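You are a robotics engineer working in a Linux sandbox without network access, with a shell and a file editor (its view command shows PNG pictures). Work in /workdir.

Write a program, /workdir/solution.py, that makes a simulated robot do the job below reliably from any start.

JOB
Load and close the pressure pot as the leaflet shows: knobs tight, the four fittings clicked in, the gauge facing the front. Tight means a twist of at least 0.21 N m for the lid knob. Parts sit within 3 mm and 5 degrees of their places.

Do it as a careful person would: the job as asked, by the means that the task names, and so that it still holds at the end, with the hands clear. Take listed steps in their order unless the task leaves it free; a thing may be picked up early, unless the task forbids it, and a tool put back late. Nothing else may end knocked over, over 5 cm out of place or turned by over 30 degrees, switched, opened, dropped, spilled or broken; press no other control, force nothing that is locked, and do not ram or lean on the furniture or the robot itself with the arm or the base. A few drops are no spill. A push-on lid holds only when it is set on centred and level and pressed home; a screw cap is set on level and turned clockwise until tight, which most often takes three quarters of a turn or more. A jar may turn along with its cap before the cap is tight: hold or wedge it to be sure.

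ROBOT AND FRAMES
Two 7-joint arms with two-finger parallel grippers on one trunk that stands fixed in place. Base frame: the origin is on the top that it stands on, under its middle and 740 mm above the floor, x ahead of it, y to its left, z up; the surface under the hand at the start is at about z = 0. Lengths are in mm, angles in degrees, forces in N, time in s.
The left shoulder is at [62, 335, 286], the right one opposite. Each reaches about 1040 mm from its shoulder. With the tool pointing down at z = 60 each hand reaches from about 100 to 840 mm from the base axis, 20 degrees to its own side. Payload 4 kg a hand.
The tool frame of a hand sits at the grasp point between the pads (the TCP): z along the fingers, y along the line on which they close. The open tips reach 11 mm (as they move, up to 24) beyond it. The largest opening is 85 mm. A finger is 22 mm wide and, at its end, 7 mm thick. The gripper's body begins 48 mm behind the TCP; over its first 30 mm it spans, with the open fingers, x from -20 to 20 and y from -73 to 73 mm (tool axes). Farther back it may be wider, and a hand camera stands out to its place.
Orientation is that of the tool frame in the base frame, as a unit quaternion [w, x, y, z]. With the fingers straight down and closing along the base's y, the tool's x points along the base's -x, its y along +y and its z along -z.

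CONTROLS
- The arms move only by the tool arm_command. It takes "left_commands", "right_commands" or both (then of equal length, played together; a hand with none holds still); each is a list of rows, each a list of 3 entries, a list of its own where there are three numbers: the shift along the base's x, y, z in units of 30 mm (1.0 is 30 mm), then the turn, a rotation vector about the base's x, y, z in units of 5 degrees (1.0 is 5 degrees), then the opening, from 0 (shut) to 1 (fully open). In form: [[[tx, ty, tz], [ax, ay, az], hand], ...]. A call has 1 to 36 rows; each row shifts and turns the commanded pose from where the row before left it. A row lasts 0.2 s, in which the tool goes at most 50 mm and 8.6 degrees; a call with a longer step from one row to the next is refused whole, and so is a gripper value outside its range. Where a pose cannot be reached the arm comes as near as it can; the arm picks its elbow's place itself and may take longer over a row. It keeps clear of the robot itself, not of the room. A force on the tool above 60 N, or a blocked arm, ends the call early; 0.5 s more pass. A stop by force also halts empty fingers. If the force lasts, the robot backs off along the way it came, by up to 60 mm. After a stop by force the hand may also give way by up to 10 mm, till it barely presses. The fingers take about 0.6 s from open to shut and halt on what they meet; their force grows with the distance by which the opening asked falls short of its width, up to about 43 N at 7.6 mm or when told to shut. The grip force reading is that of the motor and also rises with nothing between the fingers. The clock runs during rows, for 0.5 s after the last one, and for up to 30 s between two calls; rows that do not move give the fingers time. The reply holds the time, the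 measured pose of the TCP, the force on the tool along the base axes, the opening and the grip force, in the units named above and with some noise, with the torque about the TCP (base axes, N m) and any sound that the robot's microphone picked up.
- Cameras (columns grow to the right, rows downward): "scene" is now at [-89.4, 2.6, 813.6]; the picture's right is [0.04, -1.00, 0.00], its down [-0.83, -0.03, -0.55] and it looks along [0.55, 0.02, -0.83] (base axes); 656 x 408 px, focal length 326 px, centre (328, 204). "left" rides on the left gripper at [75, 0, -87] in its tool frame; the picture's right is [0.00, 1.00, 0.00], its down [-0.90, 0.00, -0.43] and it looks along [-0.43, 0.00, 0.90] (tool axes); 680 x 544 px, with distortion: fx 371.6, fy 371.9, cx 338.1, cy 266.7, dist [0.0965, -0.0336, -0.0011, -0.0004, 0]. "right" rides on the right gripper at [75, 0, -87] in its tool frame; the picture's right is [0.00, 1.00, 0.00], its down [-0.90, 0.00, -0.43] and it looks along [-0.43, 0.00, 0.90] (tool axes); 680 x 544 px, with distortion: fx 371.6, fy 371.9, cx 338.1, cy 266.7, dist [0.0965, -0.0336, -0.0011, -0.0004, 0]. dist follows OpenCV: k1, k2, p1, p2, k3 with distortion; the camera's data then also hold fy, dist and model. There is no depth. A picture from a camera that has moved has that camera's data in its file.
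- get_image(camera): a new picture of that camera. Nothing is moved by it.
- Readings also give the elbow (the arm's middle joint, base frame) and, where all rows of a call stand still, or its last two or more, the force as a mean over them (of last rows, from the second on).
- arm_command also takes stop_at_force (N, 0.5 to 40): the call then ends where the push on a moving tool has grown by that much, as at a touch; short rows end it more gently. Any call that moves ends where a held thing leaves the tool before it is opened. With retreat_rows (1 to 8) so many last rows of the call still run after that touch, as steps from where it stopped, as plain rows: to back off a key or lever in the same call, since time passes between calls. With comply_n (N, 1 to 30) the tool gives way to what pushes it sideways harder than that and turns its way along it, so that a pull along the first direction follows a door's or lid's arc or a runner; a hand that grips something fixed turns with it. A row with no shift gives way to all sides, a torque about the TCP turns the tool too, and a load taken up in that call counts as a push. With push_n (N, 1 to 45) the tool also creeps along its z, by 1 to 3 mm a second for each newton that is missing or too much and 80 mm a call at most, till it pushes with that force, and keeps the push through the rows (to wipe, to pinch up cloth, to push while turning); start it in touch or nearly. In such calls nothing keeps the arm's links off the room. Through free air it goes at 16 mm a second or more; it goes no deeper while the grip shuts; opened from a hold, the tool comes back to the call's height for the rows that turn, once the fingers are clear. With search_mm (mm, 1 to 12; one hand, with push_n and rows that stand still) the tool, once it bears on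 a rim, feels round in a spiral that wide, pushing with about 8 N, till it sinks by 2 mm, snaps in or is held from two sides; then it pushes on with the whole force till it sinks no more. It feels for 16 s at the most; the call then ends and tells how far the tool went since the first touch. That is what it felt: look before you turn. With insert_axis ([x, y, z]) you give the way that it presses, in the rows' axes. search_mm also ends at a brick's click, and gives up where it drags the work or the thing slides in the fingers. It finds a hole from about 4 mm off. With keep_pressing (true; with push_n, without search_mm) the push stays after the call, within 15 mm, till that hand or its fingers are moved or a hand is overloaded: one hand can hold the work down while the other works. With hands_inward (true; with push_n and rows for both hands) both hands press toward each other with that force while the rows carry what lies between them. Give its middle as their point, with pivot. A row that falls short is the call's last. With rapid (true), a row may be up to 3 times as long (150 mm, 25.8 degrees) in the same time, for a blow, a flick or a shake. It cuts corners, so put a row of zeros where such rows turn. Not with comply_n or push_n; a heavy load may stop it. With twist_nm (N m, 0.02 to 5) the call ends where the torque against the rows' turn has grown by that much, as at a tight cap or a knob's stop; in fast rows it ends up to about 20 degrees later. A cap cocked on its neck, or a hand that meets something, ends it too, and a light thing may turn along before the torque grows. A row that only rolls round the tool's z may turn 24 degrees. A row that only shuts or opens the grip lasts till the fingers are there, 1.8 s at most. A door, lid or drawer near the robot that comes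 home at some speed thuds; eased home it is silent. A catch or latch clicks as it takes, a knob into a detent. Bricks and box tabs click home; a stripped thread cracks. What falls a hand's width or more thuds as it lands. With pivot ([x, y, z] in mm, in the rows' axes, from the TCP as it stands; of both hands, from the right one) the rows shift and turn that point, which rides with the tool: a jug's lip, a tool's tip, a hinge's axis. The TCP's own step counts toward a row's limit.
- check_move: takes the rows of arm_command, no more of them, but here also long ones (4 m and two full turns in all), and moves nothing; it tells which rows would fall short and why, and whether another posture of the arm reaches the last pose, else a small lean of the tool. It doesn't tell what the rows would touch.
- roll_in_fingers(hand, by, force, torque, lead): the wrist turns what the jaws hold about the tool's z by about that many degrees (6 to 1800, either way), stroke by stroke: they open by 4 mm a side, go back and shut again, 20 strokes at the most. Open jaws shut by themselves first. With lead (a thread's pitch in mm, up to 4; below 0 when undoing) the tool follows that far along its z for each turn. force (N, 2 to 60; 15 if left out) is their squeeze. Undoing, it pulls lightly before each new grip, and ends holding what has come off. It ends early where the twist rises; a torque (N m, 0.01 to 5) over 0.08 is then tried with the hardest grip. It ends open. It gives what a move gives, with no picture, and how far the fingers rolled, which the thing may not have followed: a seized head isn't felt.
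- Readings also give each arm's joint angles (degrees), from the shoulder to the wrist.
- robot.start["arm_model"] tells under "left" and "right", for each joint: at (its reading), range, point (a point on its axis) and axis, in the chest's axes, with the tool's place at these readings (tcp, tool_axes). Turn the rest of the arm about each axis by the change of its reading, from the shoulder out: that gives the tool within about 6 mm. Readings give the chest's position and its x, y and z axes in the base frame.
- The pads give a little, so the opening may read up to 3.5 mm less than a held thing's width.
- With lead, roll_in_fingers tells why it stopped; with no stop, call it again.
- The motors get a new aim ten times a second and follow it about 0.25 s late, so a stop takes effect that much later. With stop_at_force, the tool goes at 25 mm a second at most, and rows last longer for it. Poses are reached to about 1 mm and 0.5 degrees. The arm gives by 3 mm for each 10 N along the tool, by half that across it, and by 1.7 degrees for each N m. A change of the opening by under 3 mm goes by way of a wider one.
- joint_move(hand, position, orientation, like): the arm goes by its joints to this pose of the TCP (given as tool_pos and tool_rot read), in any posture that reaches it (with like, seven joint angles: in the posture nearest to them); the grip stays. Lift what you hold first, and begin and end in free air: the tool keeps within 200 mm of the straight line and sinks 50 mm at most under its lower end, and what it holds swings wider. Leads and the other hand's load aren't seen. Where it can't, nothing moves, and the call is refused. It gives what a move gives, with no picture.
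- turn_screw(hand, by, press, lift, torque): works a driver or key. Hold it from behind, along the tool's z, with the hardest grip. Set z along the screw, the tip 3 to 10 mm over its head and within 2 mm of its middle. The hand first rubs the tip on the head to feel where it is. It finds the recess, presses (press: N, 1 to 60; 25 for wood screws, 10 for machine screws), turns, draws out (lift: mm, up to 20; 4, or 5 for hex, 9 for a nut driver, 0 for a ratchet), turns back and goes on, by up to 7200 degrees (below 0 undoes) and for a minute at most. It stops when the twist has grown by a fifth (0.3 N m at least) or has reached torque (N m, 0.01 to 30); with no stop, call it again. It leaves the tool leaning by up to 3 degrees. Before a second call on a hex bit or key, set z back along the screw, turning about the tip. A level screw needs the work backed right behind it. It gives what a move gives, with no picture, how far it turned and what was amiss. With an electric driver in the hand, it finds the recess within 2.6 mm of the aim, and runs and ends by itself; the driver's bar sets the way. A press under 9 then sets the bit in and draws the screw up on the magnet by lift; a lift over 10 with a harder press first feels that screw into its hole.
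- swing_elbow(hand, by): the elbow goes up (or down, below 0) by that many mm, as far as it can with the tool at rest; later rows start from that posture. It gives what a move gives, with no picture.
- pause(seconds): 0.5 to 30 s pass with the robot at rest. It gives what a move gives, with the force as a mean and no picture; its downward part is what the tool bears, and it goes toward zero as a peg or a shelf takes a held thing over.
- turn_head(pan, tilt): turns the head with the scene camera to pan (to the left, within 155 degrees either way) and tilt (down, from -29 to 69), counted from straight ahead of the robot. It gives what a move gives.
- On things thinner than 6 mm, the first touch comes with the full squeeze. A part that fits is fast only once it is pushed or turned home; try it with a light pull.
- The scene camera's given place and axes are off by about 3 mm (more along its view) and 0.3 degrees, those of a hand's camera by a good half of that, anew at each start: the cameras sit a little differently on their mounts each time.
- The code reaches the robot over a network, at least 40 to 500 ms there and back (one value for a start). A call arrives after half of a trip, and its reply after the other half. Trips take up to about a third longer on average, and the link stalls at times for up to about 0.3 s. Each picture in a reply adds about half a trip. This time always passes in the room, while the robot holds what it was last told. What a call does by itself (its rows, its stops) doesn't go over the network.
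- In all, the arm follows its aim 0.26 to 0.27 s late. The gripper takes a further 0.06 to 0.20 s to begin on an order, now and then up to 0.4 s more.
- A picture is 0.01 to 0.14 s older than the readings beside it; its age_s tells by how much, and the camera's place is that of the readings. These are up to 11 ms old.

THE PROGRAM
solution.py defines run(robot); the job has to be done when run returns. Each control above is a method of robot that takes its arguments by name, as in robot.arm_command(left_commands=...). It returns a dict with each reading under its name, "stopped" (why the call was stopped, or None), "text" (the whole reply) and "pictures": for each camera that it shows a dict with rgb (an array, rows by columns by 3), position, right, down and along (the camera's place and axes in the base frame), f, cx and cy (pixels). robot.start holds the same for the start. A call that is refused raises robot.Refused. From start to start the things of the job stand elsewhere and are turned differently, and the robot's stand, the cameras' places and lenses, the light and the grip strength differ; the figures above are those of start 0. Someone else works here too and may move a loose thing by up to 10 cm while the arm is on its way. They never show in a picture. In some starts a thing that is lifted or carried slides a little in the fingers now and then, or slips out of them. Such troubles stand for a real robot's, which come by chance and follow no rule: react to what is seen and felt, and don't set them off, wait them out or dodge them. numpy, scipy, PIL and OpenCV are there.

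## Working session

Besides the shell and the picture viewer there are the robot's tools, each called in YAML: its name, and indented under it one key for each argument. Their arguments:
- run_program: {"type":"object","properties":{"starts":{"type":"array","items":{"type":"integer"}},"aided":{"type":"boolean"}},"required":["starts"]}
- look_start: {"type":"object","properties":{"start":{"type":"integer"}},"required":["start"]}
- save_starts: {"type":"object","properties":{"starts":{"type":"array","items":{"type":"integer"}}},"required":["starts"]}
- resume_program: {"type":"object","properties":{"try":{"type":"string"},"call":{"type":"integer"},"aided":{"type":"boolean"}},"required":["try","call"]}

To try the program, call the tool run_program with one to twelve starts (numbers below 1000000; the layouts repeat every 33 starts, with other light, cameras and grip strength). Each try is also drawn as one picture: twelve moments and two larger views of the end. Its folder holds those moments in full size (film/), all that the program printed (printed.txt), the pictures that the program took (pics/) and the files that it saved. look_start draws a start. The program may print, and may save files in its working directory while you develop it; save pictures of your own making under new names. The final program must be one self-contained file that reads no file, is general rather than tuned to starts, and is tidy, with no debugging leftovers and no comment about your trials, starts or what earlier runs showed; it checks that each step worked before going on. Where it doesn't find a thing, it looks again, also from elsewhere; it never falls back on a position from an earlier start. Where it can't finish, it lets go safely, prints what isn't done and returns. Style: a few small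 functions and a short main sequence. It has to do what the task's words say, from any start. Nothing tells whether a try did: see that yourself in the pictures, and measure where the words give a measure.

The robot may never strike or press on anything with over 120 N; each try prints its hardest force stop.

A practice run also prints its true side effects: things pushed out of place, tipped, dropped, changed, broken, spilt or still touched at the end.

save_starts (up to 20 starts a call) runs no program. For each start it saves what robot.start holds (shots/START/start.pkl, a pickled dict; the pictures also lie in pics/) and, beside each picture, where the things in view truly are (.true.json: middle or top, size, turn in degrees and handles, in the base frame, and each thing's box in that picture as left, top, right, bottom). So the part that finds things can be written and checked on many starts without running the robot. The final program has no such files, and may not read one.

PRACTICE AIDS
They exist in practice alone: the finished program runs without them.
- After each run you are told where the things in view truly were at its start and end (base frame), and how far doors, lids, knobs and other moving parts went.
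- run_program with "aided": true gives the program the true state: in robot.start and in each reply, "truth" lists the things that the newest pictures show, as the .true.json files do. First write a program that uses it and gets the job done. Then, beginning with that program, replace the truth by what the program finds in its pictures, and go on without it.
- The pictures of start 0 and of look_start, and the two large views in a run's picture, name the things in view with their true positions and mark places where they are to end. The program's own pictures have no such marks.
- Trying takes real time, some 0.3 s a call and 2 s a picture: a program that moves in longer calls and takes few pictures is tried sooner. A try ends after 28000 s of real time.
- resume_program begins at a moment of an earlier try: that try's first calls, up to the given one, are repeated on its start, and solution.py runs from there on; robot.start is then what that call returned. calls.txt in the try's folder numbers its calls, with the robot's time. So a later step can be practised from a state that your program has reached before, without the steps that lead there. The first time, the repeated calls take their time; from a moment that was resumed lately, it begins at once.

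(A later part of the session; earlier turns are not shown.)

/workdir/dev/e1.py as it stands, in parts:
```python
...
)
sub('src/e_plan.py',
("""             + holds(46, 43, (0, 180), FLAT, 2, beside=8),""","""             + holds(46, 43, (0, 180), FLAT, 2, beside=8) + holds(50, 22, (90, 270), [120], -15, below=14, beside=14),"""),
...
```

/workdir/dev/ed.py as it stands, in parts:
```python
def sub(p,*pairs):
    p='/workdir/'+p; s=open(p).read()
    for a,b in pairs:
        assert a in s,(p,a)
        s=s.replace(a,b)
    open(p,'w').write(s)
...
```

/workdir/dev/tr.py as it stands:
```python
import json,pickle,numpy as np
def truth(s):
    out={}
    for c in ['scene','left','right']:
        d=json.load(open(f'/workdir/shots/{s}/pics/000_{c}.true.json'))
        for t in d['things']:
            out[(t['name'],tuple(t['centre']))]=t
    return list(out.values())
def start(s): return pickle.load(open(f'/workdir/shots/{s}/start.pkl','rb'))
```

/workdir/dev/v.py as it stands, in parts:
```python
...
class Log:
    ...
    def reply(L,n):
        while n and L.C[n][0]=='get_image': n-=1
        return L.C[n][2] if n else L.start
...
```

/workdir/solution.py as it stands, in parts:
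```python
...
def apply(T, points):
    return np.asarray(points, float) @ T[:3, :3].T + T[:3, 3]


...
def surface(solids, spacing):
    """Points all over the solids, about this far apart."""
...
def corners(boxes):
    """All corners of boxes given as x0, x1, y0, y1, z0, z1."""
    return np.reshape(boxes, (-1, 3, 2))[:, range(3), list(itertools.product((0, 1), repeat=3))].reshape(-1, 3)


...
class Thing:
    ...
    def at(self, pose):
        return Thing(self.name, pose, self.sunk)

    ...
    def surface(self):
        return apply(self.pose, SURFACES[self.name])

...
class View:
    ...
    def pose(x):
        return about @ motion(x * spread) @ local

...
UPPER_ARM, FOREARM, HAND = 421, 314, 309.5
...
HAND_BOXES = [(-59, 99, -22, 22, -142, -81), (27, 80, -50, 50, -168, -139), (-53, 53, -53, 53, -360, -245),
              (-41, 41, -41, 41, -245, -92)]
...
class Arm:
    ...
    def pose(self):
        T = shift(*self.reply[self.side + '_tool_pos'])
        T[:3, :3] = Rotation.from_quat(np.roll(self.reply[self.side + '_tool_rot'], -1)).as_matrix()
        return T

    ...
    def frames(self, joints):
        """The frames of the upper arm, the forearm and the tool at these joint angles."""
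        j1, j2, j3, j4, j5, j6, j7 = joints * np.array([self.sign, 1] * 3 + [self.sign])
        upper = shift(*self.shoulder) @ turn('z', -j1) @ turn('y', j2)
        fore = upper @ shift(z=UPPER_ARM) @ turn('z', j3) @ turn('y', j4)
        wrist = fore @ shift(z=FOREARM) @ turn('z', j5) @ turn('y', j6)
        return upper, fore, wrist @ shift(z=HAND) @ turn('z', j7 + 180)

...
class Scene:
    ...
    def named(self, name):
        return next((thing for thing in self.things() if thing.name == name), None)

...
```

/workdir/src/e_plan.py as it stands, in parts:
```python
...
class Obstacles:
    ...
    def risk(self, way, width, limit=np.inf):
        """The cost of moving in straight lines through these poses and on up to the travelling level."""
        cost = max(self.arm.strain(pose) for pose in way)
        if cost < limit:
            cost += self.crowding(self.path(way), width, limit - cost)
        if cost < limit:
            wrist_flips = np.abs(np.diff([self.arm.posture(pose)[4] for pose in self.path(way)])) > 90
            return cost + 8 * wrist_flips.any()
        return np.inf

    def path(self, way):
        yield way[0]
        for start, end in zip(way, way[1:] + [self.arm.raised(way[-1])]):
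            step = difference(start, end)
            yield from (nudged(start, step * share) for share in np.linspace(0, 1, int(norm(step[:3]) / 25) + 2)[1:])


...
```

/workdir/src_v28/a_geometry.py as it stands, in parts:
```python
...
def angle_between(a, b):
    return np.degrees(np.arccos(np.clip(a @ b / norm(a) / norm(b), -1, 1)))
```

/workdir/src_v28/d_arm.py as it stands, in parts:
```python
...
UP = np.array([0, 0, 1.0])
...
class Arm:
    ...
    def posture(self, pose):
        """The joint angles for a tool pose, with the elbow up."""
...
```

```bash
cd /workdir; cp dev/final_v26.py solution.py; sed -n '/===== regulator/,/===== valve/p' runs/033_start72/trace.txt | cut -c1-220;  sed -n '/===== regulator/,/===== valve/p' runs/033_start90/trace.txt | cut -c1-220; cd dev; cat > t61.py <<'E'
from p1 import *
for s in (72,90):
    L=Log('033',s); sc=L.at(60)
    for n in range(1,len(L.C)):
        r=L.C[n][2]
        if isinstance(r,dict) and r.get('stopped') and n<130:
            for m in (n-1,n):
                a=L.at(m).arms[1]; J=np.array(a.reply['right_joint angles']); F=a.frames(J)
                print(s,m,L.C[m][0],L.C[m][2].get('stopped'),'tcp',a.pose[:3,3].round(),'wrist',apply(a.pose,(0,0,-HAND)).round(),'elbow',a.reply['right_elbow'],'maxx',apply(a.pose,corners(HAND_BOXES)).max(0).round(),a.reply['right_wrist_force'])
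    print('leaflet',sc.named('leaflet').surface.min(0).round(),sc.named('leaflet').surface.max(0).round())
E
python3 t61.py
```

```text
[49 t114] ===== regulator
[56 t159] located regulator@[ 438 -140   26] t0/0 err[-0.1 -0.2 -0. ] [0.80 2.0 0.86]
[56 t159] plan right c5.5 w26+11 lean 30/62  [ 449. -293.   40.]
[73 t207] REFUSED joint_move it found no way there; nothing moved [-44.  17.  -0. 125. -57.  69. 174.]
[79 t224]    {'stop_at_force': 8} [ 424.2 -347.1   61.2] f [ 0.5 -0.1 -0.2] ['the right upper arm leant on something, up to 191 N', 'hardest press of base, trunk or arm so far: 190 N', 'stopped in row 12 (right hand): th
[79 t224] SET DOWN
[80 t228]    {'stop_at_force': 4} [ 425.6 -373.3   29.7] f [ 0.1 -0.2  0.4] ['the right upper arm leant on something, up to 431 N', 'hardest press of base, trunk or arm so far: 431 N', 'stopped in row 12 (right hand): to
[81 t235]    arm_command [ 424.7 -370.9   30.7] f [ 0.7 -1.3  1.4] ['the right upper arm leant on something, up to 462 N', 'hardest press of base, trunk or arm so far: 462 N', 'stopped in row 1 (right hand): the arm was 
[82 t238]    arm_command [ 424.8 -370.8   30.9] f [-0.4 -0.4  1.9] ['the right upper arm leant on something, up to 465 N', 'hardest press of base, trunk or arm so far: 465 N', 'stopped in row 1 (right hand): the arm was 
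[83 t241]    arm_command [ 424.9 -370.7   31.1] f [ 0.  -0.9  2. ] ['the right upper arm leant on something, up to 464 N', 'hardest press of base, trunk or arm so far: 465 N', 'stopped in row 1 (right hand): the arm was 
[83 t241] ===== valve
[49 t113] ===== regulator
[56 t162] located regulator@[ 470 -181   26] t0/0 err[-0.3  0.  -0. ] [0.86 2.0 0.85]
[56 t162] plan right c4.3 w26+11 lean 30/67  [ 353. -134.   40.]
[70 t194] REFUSED joint_move it found no way there; nothing moved [  74.   20.   -0.  107.   39.   74. -180.]
[75 t206]    arm_command [308.8 -87.5 170.6] f [-0.3  0.3 -1.3] ['right hand out of reach, approached as far as the arm can: row 3 (row 3: the arm would meet the']
[75 t206] SET DOWN
[76 t206]    {'stop_at_force': 4} [310.  -87.3 169.6] f [ 0.  -0.5 -0.3] ['right hand out of reach, approached as far as the arm can: row 1 (row 1: the arm would meet the']
[77 t207]    {'stop_at_force': 4} [309.9 -87.3 169.7] f [-0.5  0.2 -1.3] ['right hand out of reach, approached as far as the arm can: row 1 (row 1: the arm would meet the']
[78 t208]    arm_command [309.9 -87.3 169.7] f [-0.3  0.2 -0.7] ['heard: thud']
[80 t211] ===== valve
72 78 arm_command None tcp [ 401. -336.  100.] wrist [ 258. -570.  243.] elbow [72.6, -715.6, 451.0] maxx [ 404. -331.  332.] [-0.1, -0.3, -0.6]
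72 79 arm_command stopped in row 12 (right hand): the arm was blocked (upper arm on something outside); the commanded pose is now the measured one tcp [ 424. -347.   61.] wrist [ 282. -578.  210.] elbow [79.0, -734.9, 392.6] maxx [ 428. -340.  299.] [0.5, -0.1, -0.2]
72 79 arm_command stopped in row 12 (right hand): the arm was blocked (upper arm on something outside); the commanded pose is now the measured one tcp [ 424. -347.   61.] wrist [ 282. -578.  210.] elbow [79.0, -734.9, 392.6] maxx [ 428. -340.  299.] [0.5, -0.1, -0.2]
72 80 arm_command stopped in row 12 (right hand): the force on the tool changed by as much as was asked; the commanded pose now lies on the row's line, as far along as the tool got tcp [ 426. -373.   30.] wrist [ 283. -590.  199.] elbow [81.5, -734.9, 387.0] maxx [ 430. -358.  289.] [0.1, -0.2, 0.4]
72 80 arm_command stopped in row 12 (right hand): the force on the tool changed by as much as was asked; the commanded pose now lies on the row's line, as far along as the tool got tcp [ 426. -373.   30.] wrist [ 283. -590.  199.] elbow [81.5, -734.9, 387.0] maxx [ 430. -358.  289.] [0.1, -0.2, 0.4]
72 81 arm_command stopped in row 1 (right hand): the arm was blocked (upper arm on something outside); the commanded pose is now the measured one tcp [ 425. -371.   31.] wrist [ 283. -588.  200.] elbow [81.5, -734.9, 387.0] maxx [ 429. -355.  290.] [0.7, -1.3, 1.4]
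72 81 arm_command stopped in row 1 (right hand): the arm was blocked (upper arm on something outside); the commanded pose is now the measured one tcp [ 425. -371.   31.] wrist [ 283. -588.  200.] elbow [81.5, -734.9, 387.0] maxx [ 429. -355.  290.] [0.7, -1.3, 1.4]
72 82 arm_command stopped in row 1 (right hand): the arm was blocked (upper arm on something outside); the commanded pose is now the measured one tcp [ 425. -371.   31.] wrist [ 283. -588.  200.] elbow [81.5, -734.9, 387.0] maxx [ 429. -355.  290.] [-0.4, -0.4, 1.9]
72 82 arm_command stopped in row 1 (right hand): the arm was blocked (upper arm on something outside); the commanded pose is now the measured one tcp [ 425. -371.   31.] wrist [ 283. -588.  200.] elbow [81.5, -734.9, 387.0] maxx [ 429. -355.  290.] [-0.4, -0.4, 1.9]
72 83 arm_command stopped in row 1 (right hand): the arm was blocked (upper arm on something outside); the commanded pose is now the measured one tcp [ 425. -371.   31.] wrist [ 282. -587.  200.] elbow [81.5, -734.9, 387.0] maxx [ 429. -355.  290.] [0.0, -0.9, 2.0]
72 83 arm_command stopped in row 1 (right hand): the arm was blocked (upper arm on something outside); the commanded pose is now the measured one tcp [ 425. -371.   31.] wrist [ 282. -587.  200.] elbow [81.5, -734.9, 387.0] maxx [ 429. -355.  290.] [0.0, -0.9, 2.0]
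72 84 arm_command stopped in row 1 (right hand): the arm was blocked (upper arm on something outside); the commanded pose is now the measured one tcp [ 425. -370.   32.] wrist [ 282. -587.  200.] elbow [81.5, -734.9, 387.0] maxx [ 429. -355.  290.] [0.6, -1.3, 1.1]
72 84 arm_command stopped in row 1 (right hand): the arm was blocked (upper arm on something outside); the commanded pose is now the measured one tcp [ 425. -370.   32.] wrist [ 282. -587.  200.] elbow [81.5, -734.9, 387.0] maxx [ 429. -355.  290.] [0.6, -1.3, 1.1]
72 85 arm_command stopped in row 1 (right hand): the arm was blocked (upper arm on something outside); the commanded pose is now the measured one tcp [ 425. -370.   32.] wrist [ 282. -587.  200.] elbow [81.5, -734.9, 387.0] maxx [ 429. -355.  291.] [0.5, -1.3, 2.2]
72 85 arm_command stopped in row 1 (right hand): the arm was blocked (upper arm on something outside); the commanded pose is now the measured one tcp [ 425. -370.   32.] wrist [ 282. -587.  200.] elbow [81.5, -734.9, 387.0] maxx [ 429. -355.  291.] [0.5, -1.3, 2.2]
72 86 arm_command stopped in row 1 (right hand): the arm was blocked (upper arm on something outside); the commanded pose is now the measured one tcp [ 426. -370.   32.] wrist [ 282. -587.  201.] elbow [81.5, -734.9, 387.0] maxx [ 429. -355.  291.] [0.7, -1.4, 1.3]
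72 86 arm_command stopped in row 1 (right hand): the arm was blocked (upper arm on something outside); the commanded pose is now the measured one tcp [ 426. -370.   32.] wrist [ 282. -587.  201.] elbow [81.5, -734.9, 387.0] maxx [ 429. -355.  291.] [0.7, -1.4, 1.3]
72 87 arm_command stopped in row 1 (right hand): the arm was blocked (upper arm on something outside); the commanded pose is now the measured one tcp [ 425. -370.   32.] wrist [ 283. -587.  200.] elbow [81.5, -734.9, 387.0] maxx [ 429. -355.  291.] [0.1, -0.3, 1.1]
72 87 arm_command stopped in row 1 (right hand): the arm was blocked (upper arm on something outside); the commanded pose is now the measured one tcp [ 425. -370.   32.] wrist [ 283. -587.  200.] elbow [81.5, -734.9, 387.0] maxx [ 429. -355.  291.] [0.1, -0.3, 1.1]
72 88 arm_command stopped in row 1 (right hand): the arm was blocked (upper arm on something outside); the commanded pose is now the measured one tcp [ 425. -370.   33.] wrist [ 282. -586.  201.] elbow [81.5, -734.9, 387.0] maxx [ 429. -354.  291.] [0.9, 1.2, 0.2]
72 88 arm_command stopped in row 1 (right hand): the arm was blocked (upper arm on something outside); the commanded pose is now the measured one tcp [ 425. -370.   33.] wrist [ 282. -586.  201.] elbow [81.5, -734.9, 387.0] maxx [ 429. -354.  291.] [0.9, 1.2, 0.2]
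72 89 arm_command stopped in row 1 (right hand): the arm was blocked (upper arm on something outside); the commanded pose is now the measured one tcp [ 425. -369.   33.] wrist [ 282. -586.  201.] elbow [81.5, -734.9, 387.0] maxx [ 429. -354.  291.] [-1.3, 0.2, 0.9]
72 89 arm_command stopped in row 1 (right hand): the arm was blocked (upper arm on something outside); the commanded pose is now the measured one tcp [ 425. -369.   33.] wrist [ 282. -586.  201.] elbow [81.5, -734.9, 387.0] maxx [ 429. -354.  291.] [-1.3, 0.2, 0.9]
72 90 arm_command stopped in row 1 (right hand): the arm was blocked (upper arm on something outside); the commanded pose is now the measured one tcp [ 425. -369.   32.] wrist [ 282. -586.  201.] elbow [81.5, -734.9, 387.0] maxx [ 429. -354.  291.] [-0.2, 0.9, 1.3]
72 90 arm_command stopped in row 1 (right hand): the arm was blocked (upper arm on something outside); the commanded pose is now the measured one tcp [ 425. -369.   32.] wrist [ 282. -586.  201.] elbow [81.5, -734.9, 387.0] maxx [ 429. -354.  291.] [-0.2, 0.9, 1.3]
72 91 arm_command stopped in row 1 (right hand): the arm was blocked (upper arm on something outside); the commanded pose is now the measured one tcp [ 425. -369.   32.] wrist [ 282. -586.  201.] elbow [81.5, -734.9, 387.0] maxx [ 429. -354.  291.] [-0.4, 0.6, 0.3]
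72 91 arm_command stopped in row 1 (right hand): the arm was blocked (upper arm on something outside); the commanded pose is now the measured one tcp [ 425. -369.   32.] wrist [ 282. -586.  201.] elbow [81.5, -734.9, 387.0] maxx [ 429. -354.  291.] [-0.4, 0.6, 0.3]
72 92 arm_command stopped in row 1 (right hand): the arm was blocked (upper arm on something outside); the commanded pose is now the measured one tcp [ 425. -369.   32.] wrist [ 282. -586.  201.] elbow [81.5, -734.9, 387.0] maxx [ 429. -354.  291.] [-0.4, 0.7, 0.7]
72 92 arm_command stopped in row 1 (right hand): the arm was blocked (upper arm on something outside); the commanded pose is now the measured one tcp [ 425. -369.   32.] wrist [ 282. -586.  201.] elbow [81.5, -734.9, 387.0] maxx [ 429. -354.  291.] [-0.4, 0.7, 0.7]
72 93 arm_command stopped in row 1 (right hand): the arm was blocked (upper arm on something outside); the commanded pose is now the measured one tcp [ 425. -369.   32.] wrist [ 282. -586.  201.] elbow [81.5, -734.9, 387.0] maxx [ 429. -354.  291.] [0.6, 0.2, 1.6]
72 93 arm_command stopped in row 1 (right hand): the arm was blocked (upper arm on something outside); the commanded pose is now the measured one tcp [ 425. -369.   32.] wrist [ 282. -586.  201.] elbow [81.5, -734.9, 387.0] maxx [ 429. -354.  291.] [0.6, 0.2, 1.6]
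72 94 arm_command stopped in row 1 (right hand): the arm was blocked (upper arm on something outside); the commanded pose is now the measured one tcp [ 425. -369.   32.] wrist [ 282. -586.  201.] elbow [81.5, -734.9, 387.0] maxx [ 429. -354.  291.] [0.7, 0.7, 0.9]
72 94 arm_command stopped in row 1 (right hand): the arm was blocked (upper arm on something outside); the commanded pose is now the measured one tcp [ 425. -369.   32.] wrist [ 282. -586.  201.] elbow [81.5, -734.9, 387.0] maxx [ 429. -354.  291.] [0.7, 0.7, 0.9]
72 95 arm_command stopped in row 1 (right hand): the arm was blocked (upper arm on something outside); the commanded pose is now the measured one tcp [ 424. -369.   32.] wrist [ 282. -586.  201.] elbow [81.5, -734.9, 387.0] maxx [ 429. -354.  291.] [-0.3, 0.1, 0.2]
72 95 arm_command stopped in row 1 (right hand): the arm was blocked (upper arm on something outside); the commanded pose is now the measured one tcp [ 424. -369.   32.] wrist [ 282. -586.  201.] elbow [81.5, -734.9, 387.0] maxx [ 429. -354.  291.] [-0.3, 0.1, 0.2]
72 96 arm_command stopped in row 1 (right hand): the arm was blocked (upper arm on something outside); the commanded pose is now the measured one tcp [ 424. -369.   32.] wrist [ 282. -586.  201.] elbow [81.5, -734.9, 387.0] maxx [ 429. -354.  291.] [-0.5, -0.4, 0.9]
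72 96 arm_command stopped in row 1 (right hand): the arm was blocked (upper arm on something outside); the commanded pose is now the measured one tcp [ 424. -369.   32.] wrist [ 282. -586.  201.] elbow [81.5, -734.9, 387.0] maxx [ 429. -354.  291.] [-0.5, -0.4, 0.9]
72 97 arm_command stopped in row 1 (right hand): the arm was blocked (upper arm on something outside); the commanded pose is now the measured one tcp [ 424. -369.   32.] wrist [ 282. -586.  201.] elbow [81.5, -734.9, 387.0] maxx [ 429. -353.  291.] [-0.2, 0.0, 1.4]
72 97 arm_command stopped in row 1 (right hand): the arm was blocked (upper arm on something outside); the commanded pose is now the measured one tcp [ 424. -369.   32.] wrist [ 282. -586.  201.] elbow [81.5, -734.9, 387.0] maxx [ 429. -353.  291.] [-0.2, 0.0, 1.4]
72 98 arm_command stopped in row 1 (right hand): the arm was blocked (upper arm on something outside); the commanded pose is now the measured one tcp [ 424. -369.   32.] wrist [ 282. -586.  201.] elbow [81.5, -734.9, 387.0] maxx [ 429. -353.  291.] [0.4, 0.8, 0.3]
72 98 arm_command stopped in row 1 (right hand): the arm was blocked (upper arm on something outside); the commanded pose is now the measured one tcp [ 424. -369.   32.] wrist [ 282. -586.  201.] elbow [81.5, -734.9, 387.0] maxx [ 429. -353.  291.] [0.4, 0.8, 0.3]
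72 99 arm_command stopped in row 1 (right hand): the arm was blocked (upper arm on something outside); the commanded pose is now the measured one tcp [ 424. -369.   32.] wrist [ 282. -586.  201.] elbow [81.5, -734.9, 387.0] maxx [ 429. -353.  291.] [0.4, 0.4, 1.0]
72 99 arm_command stopped in row 1 (right hand): the arm was blocked (upper arm on something outside); the commanded pose is now the measured one tcp [ 424. -369.   32.] wrist [ 282. -586.  201.] elbow [81.5, -734.9, 387.0] maxx [ 429. -353.  291.] [0.4, 0.4, 1.0]
72 100 arm_command stopped in row 1 (right hand): the arm was blocked (upper arm on something outside); the commanded pose is now the measured one tcp [ 424. -369.   32.] wrist [ 282. -586.  201.] elbow [81.5, -734.9, 387.0] maxx [ 429. -353.  291.] [0.1, 1.0, 1.0]
72 100 arm_command stopped in row 1 (right hand): the arm was blocked (upper arm on something outside); the commanded pose is now the measured one tcp [ 424. -369.   32.] wrist [ 282. -586.  201.] elbow [81.5, -734.9, 387.0] maxx [ 429. -353.  291.] [0.1, 1.0, 1.0]
72 101 arm_command stopped in row 1 (right hand): the arm was blocked (upper arm on something outside); the commanded pose is now the measured one tcp [ 424. -369.   32.] wrist [ 282. -586.  201.] elbow [81.5, -734.9, 387.0] maxx [ 429. -353.  291.] [0.4, -0.3, 0.0]
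< truncated 132 characters >e measured one tcp [ 424. -369.   32.] wrist [ 282. -586.  201.] elbow [81.5, -734.9, 387.0] maxx [ 429. -353.  291.] [0.4, -0.3, 0.0]
72 102 arm_command stopped in row 1 (right hand): the arm was blocked (upper arm on something outside); the commanded pose is now the measured one tcp [ 424. -369.   32.] wrist [ 282. -586.  201.] elbow [81.5, -734.9, 387.0] maxx [ 429. -354.  291.] [-1.0, 0.0, 0.8]
72 102 arm_command stopped in row 1 (right hand): the arm was blocked (upper arm on something outside); the commanded pose is now the measured one tcp [ 424. -369.   32.] wrist [ 282. -586.  201.] elbow [81.5, -734.9, 387.0] maxx [ 429. -354.  291.] [-1.0, 0.0, 0.8]
72 103 arm_command stopped in row 1 (right hand): the arm was blocked (upper arm on something outside); the commanded pose is now the measured one tcp [ 424. -369.   32.] wrist [ 282. -586.  201.] elbow [81.5, -734.9, 387.0] maxx [ 429. -354.  291.] [-0.1, 0.0, 0.7]
72 103 arm_command stopped in row 1 (right hand): the arm was blocked (upper arm on something outside); the commanded pose is now the measured one tcp [ 424. -369.   32.] wrist [ 282. -586.  201.] elbow [81.5, -734.9, 387.0] maxx [ 429. -354.  291.] [-0.1, 0.0, 0.7]
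72 104 arm_command stopped in row 1 (right hand): the arm was blocked (upper arm on something outside); the commanded pose is now the measured one tcp [ 424. -369.   32.] wrist [ 282. -586.  201.] elbow [81.5, -734.9, 387.0] maxx [ 429. -353.  291.] [0.0, -0.5, 0.5]
72 104 arm_command stopped in row 1 (right hand): the arm was blocked (upper arm on something outside); the commanded pose is now the measured one tcp [ 424. -369.   32.] wrist [ 282. -586.  201.] elbow [81.5, -734.9, 387.0] maxx [ 429. -353.  291.] [0.0, -0.5, 0.5]
72 105 arm_command stopped in row 1 (right hand): the arm was blocked (upper arm on something outside); the commanded pose is now the measured one tcp [ 424. -369.   32.] wrist [ 282. -586.  201.] elbow [81.3, -737.9, 389.4] maxx [ 429. -353.  291.] [0.8, 0.7, 0.0]
72 105 arm_command stopped in row 1 (right hand): the arm was blocked (upper arm on something outside); the commanded pose is now the measured one tcp [ 424. -369.   32.] wrist [ 282. -586.  201.] elbow [81.3, -737.9, 389.4] maxx [ 429. -353.  291.] [0.8, 0.7, 0.0]
72 106 arm_command stopped in row 1 (right hand): the arm was blocked (upper arm on something outside); the commanded pose is now the measured one tcp [ 424. -369.   32.] wrist [ 282. -586.  201.] elbow [81.3, -737.9, 389.4] maxx [ 429. -353.  291.] [0.4, 0.7, 0.7]
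72 106 arm_command stopped in row 1 (right hand): the arm was blocked (upper arm on something outside); the commanded pose is now the measured one tcp [ 424. -369.   32.] wrist [ 282. -586.  201.] elbow [81.3, -737.9, 389.4] maxx [ 429. -353.  291.] [0.4, 0.7, 0.7]
72 107 arm_command stopped in row 1 (right hand): the arm was blocked (upper arm on something outside); the commanded pose is now the measured one tcp [ 424. -369.   32.] wrist [ 282. -586.  201.] elbow [81.3, -737.9, 389.4] maxx [ 428. -353.  291.] [0.4, -0.3, 1.2]
72 107 arm_command stopped in row 1 (right hand): the arm was blocked (upper arm on something outside); the commanded pose is now the measured one tcp [ 424. -369.   32.] wrist [ 282. -586.  201.] elbow [81.3, -737.9, 389.4] maxx [ 428. -353.  291.] [0.4, -0.3, 1.2]
72 108 arm_command stopped in row 1 (right hand): the arm was blocked (upper arm on something outside); the commanded pose is now the measured one tcp [ 424. -369.   32.] wrist [ 282. -586.  201.] elbow [81.3, -737.9, 389.4] maxx [ 428. -353.  291.] [-0.2, 1.1, 0.3]
72 108 arm_command stopped in row 1 (right hand): the arm was blocked (upper arm on something outside); the commanded pose is now the measured one tcp [ 424. -369.   32.] wrist [ 282. -586.  201.] elbow [81.3, -737.9, 389.4] maxx [ 428. -353.  291.] [-0.2, 1.1, 0.3]
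72 109 arm_command stopped in row 1 (right hand): the arm was blocked (upper arm on something outside); the commanded pose is now the measured one tcp [ 424. -369.   32.] wrist [ 282. -586.  201.] elbow [81.3, -737.9, 389.4] maxx [ 428. -353.  291.] [-0.2, 0.4, 0.0]
72 109 arm_command stopped in row 1 (right hand): the arm was blocked (upper arm on something outside); the commanded pose is now the measured one tcp [ 424. -369.   32.] wrist [ 282. -586.  201.] elbow [81.3, -737.9, 389.4] maxx [ 428. -353.  291.] [-0.2, 0.4, 0.0]
72 110 arm_command stopped in row 1 (right hand): the arm was blocked (upper arm on something outside); the commanded pose is now the measured one tcp [ 424. -369.   32.] wrist [ 282. -586.  201.] elbow [81.3, -737.9, 389.4] maxx [ 428. -353.  291.] [0.1, 1.0, 0.8]
72 110 arm_command stopped in row 1 (right hand): the arm was blocked (upper arm on something outside); the commanded pose is now the measured one tcp [ 424. -369.   32.] wrist [ 282. -586.  201.] elbow [81.3, -737.9, 389.4] maxx [ 428. -353.  291.] [0.1, 1.0, 0.8]
72 111 arm_command stopped in row 1 (right hand): the arm was blocked (upper arm on something outside); the commanded pose is now the measured one tcp [ 424. -369.   32.] wrist [ 282. -586.  201.] elbow [81.3, -737.9, 389.4] maxx [ 429. -353.  292.] [-1.0, -0.3, -0.1]
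72 111 arm_command stopped in row 1 (right hand): the arm was blocked (upper arm on something outside); the commanded pose is now the measured one tcp [ 424. -369.   32.] wrist [ 282. -586.  201.] elbow [81.3, -737.9, 389.4] maxx [ 429. -353.  292.] [-1.0, -0.3, -0.1]
72 112 arm_command stopped in row 1 (right hand): the arm was blocked (upper arm on something outside); the commanded pose is now the measured one tcp [ 424. -369.   32.] wrist [ 282. -586.  201.] elbow [81.3, -737.9, 389.4] maxx [ 429. -353.  292.] [-0.5, -0.2, -0.3]
72 112 arm_command stopped in row 1 (right hand): the arm was blocked (upper arm on something outside); the commanded pose is now the measured one tcp [ 424. -369.   32.] wrist [ 282. -586.  201.] elbow [81.3, -737.9, 389.4] maxx [ 429. -353.  292.] [-0.5, -0.2, -0.3]
72 113 arm_command stopped in row 1 (right hand): the arm was blocked (upper arm on something outside); the commanded pose is now the measured one tcp [ 424. -369.   32.] wrist [ 282. -586.  201.] elbow [81.3, -737.9, 389.4] maxx [ 429. -353.  292.] [0.9, 1.4, 0.0]
72 113 arm_command stopped in row 1 (right hand): the arm was blocked (upper arm on something outside); the commanded pose is now the measured one tcp [ 424. -369.   32.] wrist [ 282. -586.  201.] elbow [81.3, -737.9, 389.4] maxx [ 429. -353.  292.] [0.9, 1.4, 0.0]
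72 114 arm_command stopped in row 1 (right hand): the arm was blocked (upper arm on something outside); the commanded pose is now the measured one tcp [ 424. -369.   32.] wrist [ 282. -586.  201.] elbow [81.3, -737.9, 389.4] maxx [ 429. -353.  292.] [0.3, -0.3, 0.5]
72 114 arm_command stopped in row 1 (right hand): the arm was blocked (upper arm on something outside); the commanded pose is now the measured one tcp [ 424. -369.   32.] wrist [ 282. -586.  201.] elbow [81.3, -737.9, 389.4] maxx [ 429. -353.  292.] [0.3, -0.3, 0.5]
72 115 arm_command stopped in row 1 (right hand): the arm was blocked (upper arm on something outside); the commanded pose is now the measured one tcp [ 424. -369.   32.] wrist [ 282. -586.  201.] elbow [81.3, -737.9, 389.4] maxx [ 429. -353.  292.] [-0.6, 0.1, 1.0]
72 115 arm_command stopped in row 1 (right hand): the arm was blocked (upper arm on something outside); the commanded pose is now the measured one tcp [ 424. -369.   32.] wrist [ 282. -586.  201.] elbow [81.3, -737.9, 389.4] maxx [ 429. -353.  292.] [-0.6, 0.1, 1.0]
72 116 arm_command stopped in row 1 (right hand): the arm was blocked (upper arm on something outside); the commanded pose is now the measured one tcp [ 424. -369.   32.] wrist [ 282. -586.  201.] elbow [81.3, -737.9, 389.4] maxx [ 429. -354.  292.] [-0.3, -0.7, 0.9]
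72 116 arm_command stopped in row 1 (right hand): the arm was blocked (upper arm on something outside); the commanded pose is now the measured one tcp [ 424. -369.   32.] wrist [ 282. -586.  201.] elbow [81.3, -737.9, 389.4] maxx [ 429. -354.  292.] [-0.3, -0.7, 0.9]
72 117 arm_command stopped in row 1 (right hand): the arm was blocked (upper arm on something outside); the commanded pose is now the measured one tcp [ 424. -369.   32.] wrist [ 282. -586.  201.] elbow [81.3, -737.9, 389.4] maxx [ 429. -354.  292.] [-0.6, 1.0, -0.2]
72 117 arm_command stopped in row 1 (right hand): the arm was blocked (upper arm on something outside); the commanded pose is now the measured one tcp [ 424. -369.   32.] wrist [ 282. -586.  201.] elbow [81.3, -737.9, 389.4] maxx [ 429. -354.  292.] [-0.6, 1.0, -0.2]
72 118 arm_command stopped in row 1 (right hand): the arm was blocked (upper arm on something outside); the commanded pose is now the measured one tcp [ 424. -369.   32.] wrist [ 282. -586.  201.] elbow [81.3, -737.9, 389.4] maxx [ 429. -354.  292.] [-0.3, -0.2, 0.5]
72 118 arm_command stopped in row 1 (right hand): the arm was blocked (upper arm on something outside); the commanded pose is now the measured one tcp [ 424. -369.   32.] wrist [ 282. -586.  201.] elbow [81.3, -737.9, 389.4] maxx [ 429. -354.  292.] [-0.3, -0.2, 0.5]
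72 119 arm_command stopped in row 1 (right hand): the arm was blocked (upper arm on something outside); the commanded pose is now the measured one tcp [ 424. -369.   32.] wrist [ 282. -586.  201.] elbow [82.7, -737.8, 391.0] maxx [ 429. -354.  292.] [-0.3, 1.0, 0.4]
72 119 arm_command stopped in row 1 (right hand): the arm was blocked (upper arm on something outside); the commanded pose is now the measured one tcp [ 424. -369.   32.] wrist [ 282. -586.  201.] elbow [82.7, -737.8, 391.0] maxx [ 429. -354.  292.] [-0.3, 1.0, 0.4]
72 120 arm_command stopped in row 1 (right hand): the arm was blocked (upper arm on something outside); the commanded pose is now the measured one tcp [ 424. -369.   32.] wrist [ 282. -586.  201.] elbow [82.7, -737.8, 391.0] maxx [ 429. -354.  292.] [-0.6, 0.1, 0.2]
72 120 arm_command stopped in row 1 (right hand): the arm was blocked (upper arm on something outside); the commanded pose is now the measured one tcp [ 424. -369.   32.] wrist [ 282. -586.  201.] elbow [82.7, -737.8, 391.0] maxx [ 429. -354.  292.] [-0.6, 0.1, 0.2]
72 121 arm_command stopped in row 1 (right hand): the arm was blocked (upper arm on something outside); the commanded pose is now the measured one tcp [ 425. -370.   32.] wrist [ 283. -586.  201.] elbow [82.7, -737.8, 391.0] maxx [ 429. -354.  292.] [0.0, -0.2, -0.7]
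72 121 arm_command stopped in row 1 (right hand): the arm was blocked (upper arm on something outside); the commanded pose is now the measured one tcp [ 425. -370.   32.] wrist [ 283. -586.  201.] elbow [82.7, -737.8, 391.0] maxx [ 429. -354.  292.] [0.0, -0.2, -0.7]
72 122 arm_command stopped in row 1 (right hand): the arm was blocked (upper arm on something outside); the commanded pose is now the measured one tcp [ 425. -370.   32.] wrist [ 283. -586.  201.] elbow [82.7, -737.8, 391.0] maxx [ 429. -354.  292.] [-0.3, 0.2, 0.2]
72 122 arm_command stopped in row 1 (right hand): the arm was blocked (upper arm on something outside); the commanded pose is now the measured one tcp [ 425. -370.   32.] wrist [ 283. -586.  201.] elbow [82.7, -737.8, 391.0] maxx [ 429. -354.  292.] [-0.3, 0.2, 0.2]
72 123 arm_command stopped in row 1 (right hand): the arm was blocked (upper arm on something outside); the commanded pose is now the measured one tcp [ 425. -370.   33.] wrist [ 283. -586.  202.] elbow [82.7, -737.8, 391.0] maxx [ 429. -354.  292.] [-0.6, 0.0, 0.3]
72 123 arm_command stopped in row 1 (right hand): the arm was blocked (upper arm on something outside); the commanded pose is now the measured one tcp [ 425. -370.   33.] wrist [ 283. -586.  202.] elbow [82.7, -737.8, 391.0] maxx [ 429. -354.  292.] [-0.6, 0.0, 0.3]
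72 124 arm_command stopped in row 1 (right hand): the arm was blocked (upper arm on something outside); the commanded pose is now the measured one tcp [ 425. -370.   33.] wrist [ 283. -587.  202.] elbow [82.7, -737.8, 391.0] maxx [ 429. -354.  292.] [0.1, 1.0, 0.6]
72 124 arm_command stopped in row 1 (right hand): the arm was blocked (upper arm on something outside); the commanded pose is now the measured one tcp [ 425. -370.   33.] wrist [ 283. -587.  202.] elbow [82.7, -737.8, 391.0] maxx [ 429. -354.  292.] [0.1, 1.0, 0.6]
72 125 arm_command stopped in row 1 (right hand): the arm was blocked (upper arm on something outside); the commanded pose is now the measured one tcp [ 425. -370.   33.] wrist [ 283. -587.  202.] elbow [82.7, -737.8, 391.0] maxx [ 429. -354.  292.] [0.3, 0.6, 0.0]
72 125 arm_command stopped in row 1 (right hand): the arm was blocked (upper arm on something outside); the commanded pose is now the measured one tcp [ 425. -370.   33.] wrist [ 283. -587.  202.] elbow [82.7, -737.8, 391.0] maxx [ 429. -354.  292.] [0.3, 0.6, 0.0]
72 126 arm_command stopped in row 1 (right hand): the arm was blocked (upper arm on something outside); the commanded pose is now the measured one tcp [ 425. -370.   33.] wrist [ 283. -587.  202.] elbow [82.7, -737.8, 391.0] maxx [ 429. -354.  292.] [-0.2, -0.8, 1.1]
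72 126 arm_command stopped in row 1 (right hand): the arm was blocked (upper arm on something outside); the commanded pose is now the measured one tcp [ 425. -370.   33.] wrist [ 283. -587.  202.] elbow [82.7, -737.8, 391.0] maxx [ 429. -354.  292.] [-0.2, -0.8, 1.1]
72 127 arm_command stopped in row 1 (right hand): the arm was blocked (upper arm on something outside); the commanded pose is now the measured one tcp [ 425. -370.   33.] wrist [ 283. -587.  202.] elbow [82.7, -737.8, 391.0] maxx [ 429. -354.  292.] [-0.6, -0.4, 0.3]
72 127 arm_command stopped in row 1 (right hand): the arm was blocked (upper arm on something outside); the commanded pose is now the measured one tcp [ 425. -370.   33.] wrist [ 283. -587.  202.] elbow [82.7, -737.8, 391.0] maxx [ 429. -354.  292.] [-0.6, -0.4, 0.3]
72 128 arm_command stopped in row 1 (right hand): the arm was blocked (upper arm on something outside); the commanded pose is now the measured one tcp [ 425. -370.   33.] wrist [ 283. -587.  202.] elbow [82.7, -737.8, 391.0] maxx [ 429. -354.  292.] [-0.1, -0.6, 0.2]
72 128 arm_command stopped in row 1 (right hand): the arm was blocked (upper arm on something outside); the commanded pose is now the measured one tcp [ 425. -370.   33.] wrist [ 283. -587.  202.] elbow [82.7, -737.8, 391.0] maxx [ 429. -354.  292.] [-0.1, -0.6, 0.2]
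72 129 arm_command stopped in row 1 (right hand): the arm was blocked (upper arm on something outside); the commanded pose is now the measured one tcp [ 425. -370.   33.] wrist [ 283. -587.  202.] elbow [82.7, -737.8, 391.0] maxx [ 429. -354.  292.] [-0.8, 0.4, 0.0]
leaflet [ 566. -526.   -0.] [778. -98. 262.]
leaflet [ 502. -310.   -0.] [696. 110. 262.]
```

View /workdir/runs/033_start72/film.png

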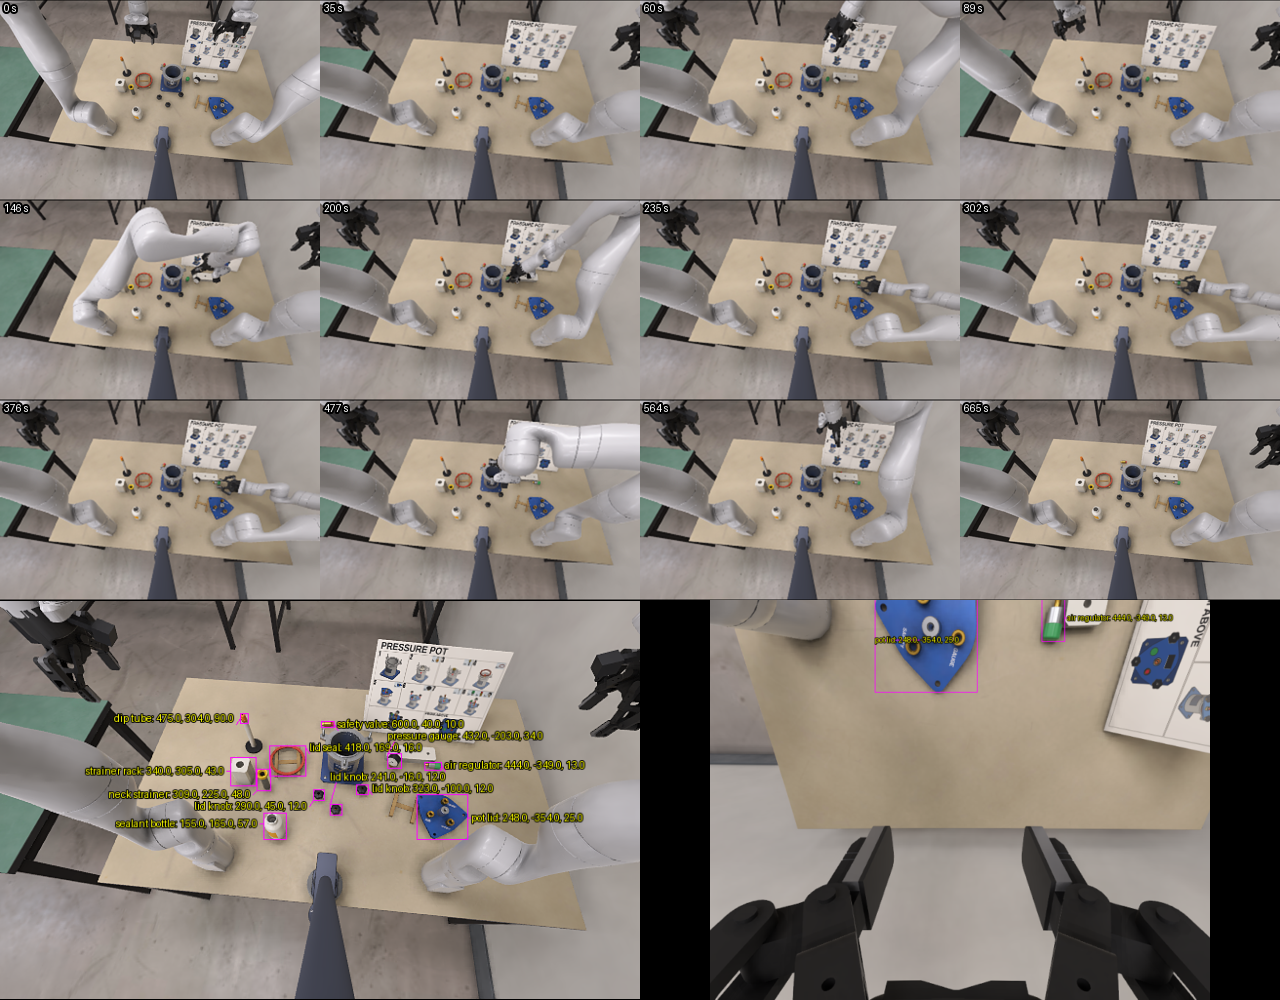

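```bash
cd /workdir; grep -H "REFUSED" runs/02[2-9]*/trace.txt runs/03*/trace.txt | sed 's/runs.//; s/.trace.txt//; s/REFUSED joint_move//; s/nothing moved//' | cut -c1-140 | tail -25; echo; grep -l "leant" runs/02[2-9]*/trace.txt runs/03*/trace.txt; ls runs/02[2-9]*/trace.txt runs/03*/trace.txt | wc -l; cd dev; cat > t62.py <<'E'
from p1 import *
for s,n0 in ((72,69),(90,66)):
    L=Log('033',s); sc=L.at(60); a=sc.arms[1]
    if s==72: print([j['range'] for j in L.start['arm_model']['right']['joints']] if 'joints' in L.start['arm_model']['right'] else str(L.start['arm_model']['right'])[:900])
    for n in range(n0,n0+11):
        a.reply=L.reply(n); print(s,n,L.C[n][0][:5],a.pose[:3,3].round(),round(angle_between(-a.pose[:3,2],UP)),np.round(a.reply['right_joint angles']),a.posture(a.pose).round())
E
python3 t62.py
```

```text
023_start56:[593 t1775]  it found no way there;  [-39.  -1.   0. 120.  -0. 101.  -1.]
023_start56:[731 t2093]  it found no way there;  [-39.  -1.   0. 120.  -0. 101.  -0.]
023_start56:[887 t2412]  it found no way there;  [-39.  -1.   0. 120.  -0. 101.  -1.]
023_start56:[1041 t2713]  it found no way there;  [-39.  -1.   0. 120.  -0. 101.  -0.]
023_start56:[1170 t2991]  it found no way there;  [-39.  -1.   0. 120.  -0. 101.  -1.]
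023_start56:[1202 t3049]  it found no way there;  [-39.  -1.   0. 120.  -0. 101.  -1.]
023_start56:[1219 t3088]  it found no way there;  [-39.  -1.   0. 120.  -0. 101.  -0.]
023_start56:[1236 t3125]  it found no way there;  [-39.  -1.   0. 120.  -0. 101.  -0.]
024_start61:[577 t1550]  it found no way there;  [  43.   22.    0.   83.  -16.   62. -127.]
024_start61:[615 t1647]  it found no way there;  [61. 45.  0. 46. 10. 92. 74.]
024_start64:[630 t1485]  it found no way there;  [  1.  20.   0. 119. -78.  74. -43.]
024_start65:[520 t1418]  it found no way there;  [ 75.  14.  -0.  74.  49.  81. 102.]
024_start65:[567 t1504]  it found no way there;  [ 35.   8.  -0. 110. -63.  62.  47.]
029_start55:[99 t279]  it found no way there;  [ 58.  48.  -0.  44.  50.  87. -90.]
029_start92:[114 t298]  it found no way there;  [ 50.  29.  -0.  93. -82. -39.  63.]
031_start83:[326 t844]  it found no way there;  [82. 35. -0. 92. 61. 94. 48.]
031_start93:[331 t842]  it found no way there;  [ 17.  25.  -0. 104. -57.  65. 120.]
031_start96:[296 t825]  it found no way there;  [  61.   17.   -0.  109.   66.   47. -106.]
033_start45:[68 t180]  it found no way there;  [60. 27.  0. 96.  7. 10. 36.]
033_start72:[73 t207]  it found no way there;  [-44.  17.  -0. 125. -57.  69. 174.]
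033_start77:[71 t208]  it found no way there;  [ 44.  65.   0.  27.  49. 101. -37.]
033_start90:[70 t194]  it found no way there;  [  74.   20.   -0.  107.   39.   74. -180.]
033_start96:[152 t447]  it found no way there;  [  11.   39.    0.   58.  -35.   61. -116.]
033_start96:[189 t548]  it found no way there;  [49. 48.  0. 45.  1. 82. -8.]
033_start97:[215 t636]  it found no way there;  [ 50.  37.   0.  96. -77. -63.  67.]

runs/033_start72/trace.txt
71
{'at': [-34.79, 30.65, -73.95, 80.7, 29.34, 89.92, 143.22], 'range': [[-175.0, 175.0], [-126.0, 126.0], [-175.0, 175.0], [2.0, 145.0], [-175.0, 175.0], [-117.0, 117.0], [-175.0, 175.0]], 'point': [[60.0, -330.0, -128.3], [56.9, -334.4, 0.0], [141.4, -400.8, 181.0], [226.1, -457.6, 365.1], [389.9, -328.5, 368.3], [474.7, -265.0, 368.2], [474.7, -264.7, 200.8]], 'axis': [[0.0, 0.0, 1.0], [0.5705, 0.8213, 0.0], [-0.4187, 0.2908, -0.8603], [-0.5213, 0.6987, 0.4899], [-0.8015, -0.598, 0.0001], [-0.598, 0.8015, 0.0], [-0.001, -0.0008, 1.0]], 'slides': [False, False, False, False, False, False, False], 'tcp': [474.9, -264.6, 58.7], 'tool_axes': [[-1.0, 0.001, -0.001], [0.001, 1.0, 0.0008], [0.001, 0.0008, -1.0]]}
72 69 arm_c [ 437. -147.   54.] 30 [ -2.  38.  -9. 122. -60.  28. -44.] [  4.  38.  -0. 122. -66.  33. -38.]
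72 70 arm_c [ 437. -147.   55.] 30 [ -2.  38.  -9. 122. -60.  28. -44.] [  4.  38.  -0. 122. -66.  33. -38.]
72 71 arm_c [ 436. -147.   74.] 30 [ -1.  35.  -7. 122. -57.  31. -48.] [  4.  35.  -0. 122. -61.  34. -44.]
72 72 arm_c [ 439. -147.  129.] 30 [  2.  28.  -2. 119. -49.  39. -59.] [  4.  28.  -0. 119. -50.  40. -58.]
72 73 arm_c [ 439. -146.  285.] 30 [  7.  12.   3. 105. -34.  63. -82.] [  5.  12.  -0. 105. -34.  62. -83.]
72 74 arm_c [ 437. -201.  269.] 35 [ -8.  14.   0. 110. -40.  64. -19.] [ -7.  14.  -0. 110. -39.  64. -19.]
72 75 arm_c [ 431. -248.  258.] 41 [-22.  15.  -3. 115. -45.  65.  45.] [-20.  15.  -0. 115. -46.  65.  46.]
72 76 arm_c [ 426. -291.  257.] 47 [-36.  16.  -6. 120. -50.  66. 108.] [-31.  16.  -0. 120. -52.  67. 110.]
72 77 arm_c [ 420. -338.  256.] 53 [-50.  17.  -8. 124. -56.  67. 172.] [-43.  17.  -0. 125. -57.  68. 174.]
72 78 arm_c [ 401. -336.  100.] 63 [-87.  68. -52. 131. -30.  22. 172.] [ -51.   50.   -0.  132.  -72.   62. -143.]
72 79 arm_c [ 424. -347.   61.] 61 [-86.  76. -55. 126. -10.  19. 155.] [ -48.   56.   -0.  127.  -75.   61. -142.]
90 66 arm_c [ 468. -174.   54.] 30 [ 40.  45.   1. 101.  34.  52.  41.] [ 40.  45.  -0. 101.  35.  52.  40.]
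90 67 arm_c [ 468. -174.   54.] 30 [ 40.  45.   1. 100.  34.  52.  40.] [ 40.  45.  -0. 101.  35.  53.  40.]
90 68 arm_c [ 467. -174.   74.] 30 [ 40.  43.   0. 100.  33.  55.  42.] [ 40.  43.  -0. 100.  34.  56.  42.]
90 69 arm_c [ 469. -175.  129.] 30 [39. 38. -1. 97. 31. 62. 46.] [40. 38. -0. 97. 31. 62. 47.]
90 70 arm_c [ 468. -174.  265.] 30 [38. 27. -3. 87. 28. 81. 56.] [40. 27. -0. 87. 27. 81. 57.]
90 71 arm_c [ 435. -141.  262.] 33 [54. 25.  8. 92. 28. 78.  1.] [48. 25. -0. 92. 30. 79. -2.]
90 72 arm_c [ 397. -112.  257.] 35 [ 68.  24.  16.  98.  28.  74. -55.] [ 57.  24.  -0.  97.  33.  77. -61.]
90 73 arm_c [363. -89. 255.] 38 [  83.   23.   25.  102.   28.   71. -112.] [  65.   22.   -0.  102.   36.   76. -120.]
90 74 arm_c [325. -71. 251.] 40 [ 100.   23.   36.  108.   28.   67. -168.] [ 74.  21.  -0. 107.  38.  74. 180.]
90 75 arm_c [309. -88. 171.] 53 [ 115.   43.   49.  117.   24.   53. -176.] [ 83.  35.  -0. 116.  48.  71. 156.]
90 76 arm_c [310. -87. 170.] 53 [ 115.   43.   49.  117.   24.   53. -176.] [ 82.  35.  -0. 116.  48.  70. 156.]
```

```bash
cd /workdir; python3 - <<'E'
import sys; sys.path.insert(0,'dev')
from ed import sub
sub('src/e_plan.py',("""            wrist_flips = np.abs(np.diff([self.arm.posture(pose)[4] for pose in self.path(way)])) > 90
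            return cost + 8 * wrist_flips.any()
""","""            joints = np.array([self.arm.posture(pose) for pose in self.path(way)])
            wrist_flips = np.abs(np.diff(joints[:, 4])) > 90
            if np.abs(joints[:, 6]).max() < 165:  # with the last joint at its stop, the elbow would swing out
                return cost + 8 * wrist_flips.any()
"""))
E
bash dev/build.sh final; cp solution.py dev/final_v29.py; cp -r src src_v29
cd dev; cat > t63.py <<'E'
from p1 import *
import glob
rows=[]
for d in sorted(glob.glob('../runs/029_*')+glob.glob('../runs/03[123]_*')):
    run,s=d.split('/')[-1].split('_start'); L=Log(run,int(s))
    for a in L.scene.arms:
        best=(0,0); dev=(0,0); j7=0
        for n in range(1,len(L.C)):
            r=L.C[n][2]
            if isinstance(r,dict) and a.side+'_elbow' in r and n>20:
                a.reply=r; best=max(best,(round(abs(r[a.side+'_elbow'][1])),n)); dev=max(dev,(round(abs(r[a.side+'_joint angles'][2])),n))
        rows.append((best,dev,run,s,a.side))
for r in sorted(rows,reverse=True)[:8]: print(r)
E
export OMP_NUM_THREADS=1 OPENBLAS_NUM_THREADS=1; time ( (timeout 150 python3 t63.py; timeout 120 python3 p1.py 3 4 5 7 ) > o1.txt 2>&1 & timeout 200 python3 p1.py 8 11 14 18 20 21 29 30 > o2.txt 2>&1; wait); cat o1.txt o2.txt
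```

```text
1480 solution.py
((740, 149), (74, 152), '033', '72', 'right')
((701, 161), (61, 162), '033', '45', 'right')
((656, 368), (8, 323), '031', '33', 'right')
((647, 141), (22, 124), '029', '54', 'left')
((646, 142), (42, 105), '029', '64', 'left')
((638, 148), (9, 211), '029', '37', 'left')
((613, 212), (35, 227), '029', '57', 'left')
((535, 327), (46, 344), '031', '93', 'right')
3 gaug r c7.9 l32/50 14s
4 knob r c7.5 l30/30 side 12s
5 knob r c5.2 l40/40 | regu l c7.6 l30/30 side 21s
7 knob r c7.5 l40/40 side | valv l c6.3 l30/30 | gaug l c5.2 l20/20 13s
8 regu l c7.2 l35/50 | gaug l c5.1 l0/0 R73 55s
11 gaug l c4.1 l10/10 11s
14 valv r c7.6 l40/50 7s
18 knob r c4.0 l30/30 | valv r c6.3 l50/50 | gaug l c4.3 l45/20 16s
20 knob r c7.5 l40/40 side 12s
21 knob l c5.8 l20/20 8s
29  9s
30 knob r c4.7 l30/30 | gaug r c16.6 l1/7 R83 13s
real	2m12.951s
user	2m21.517s
sys	0m2.416s
```

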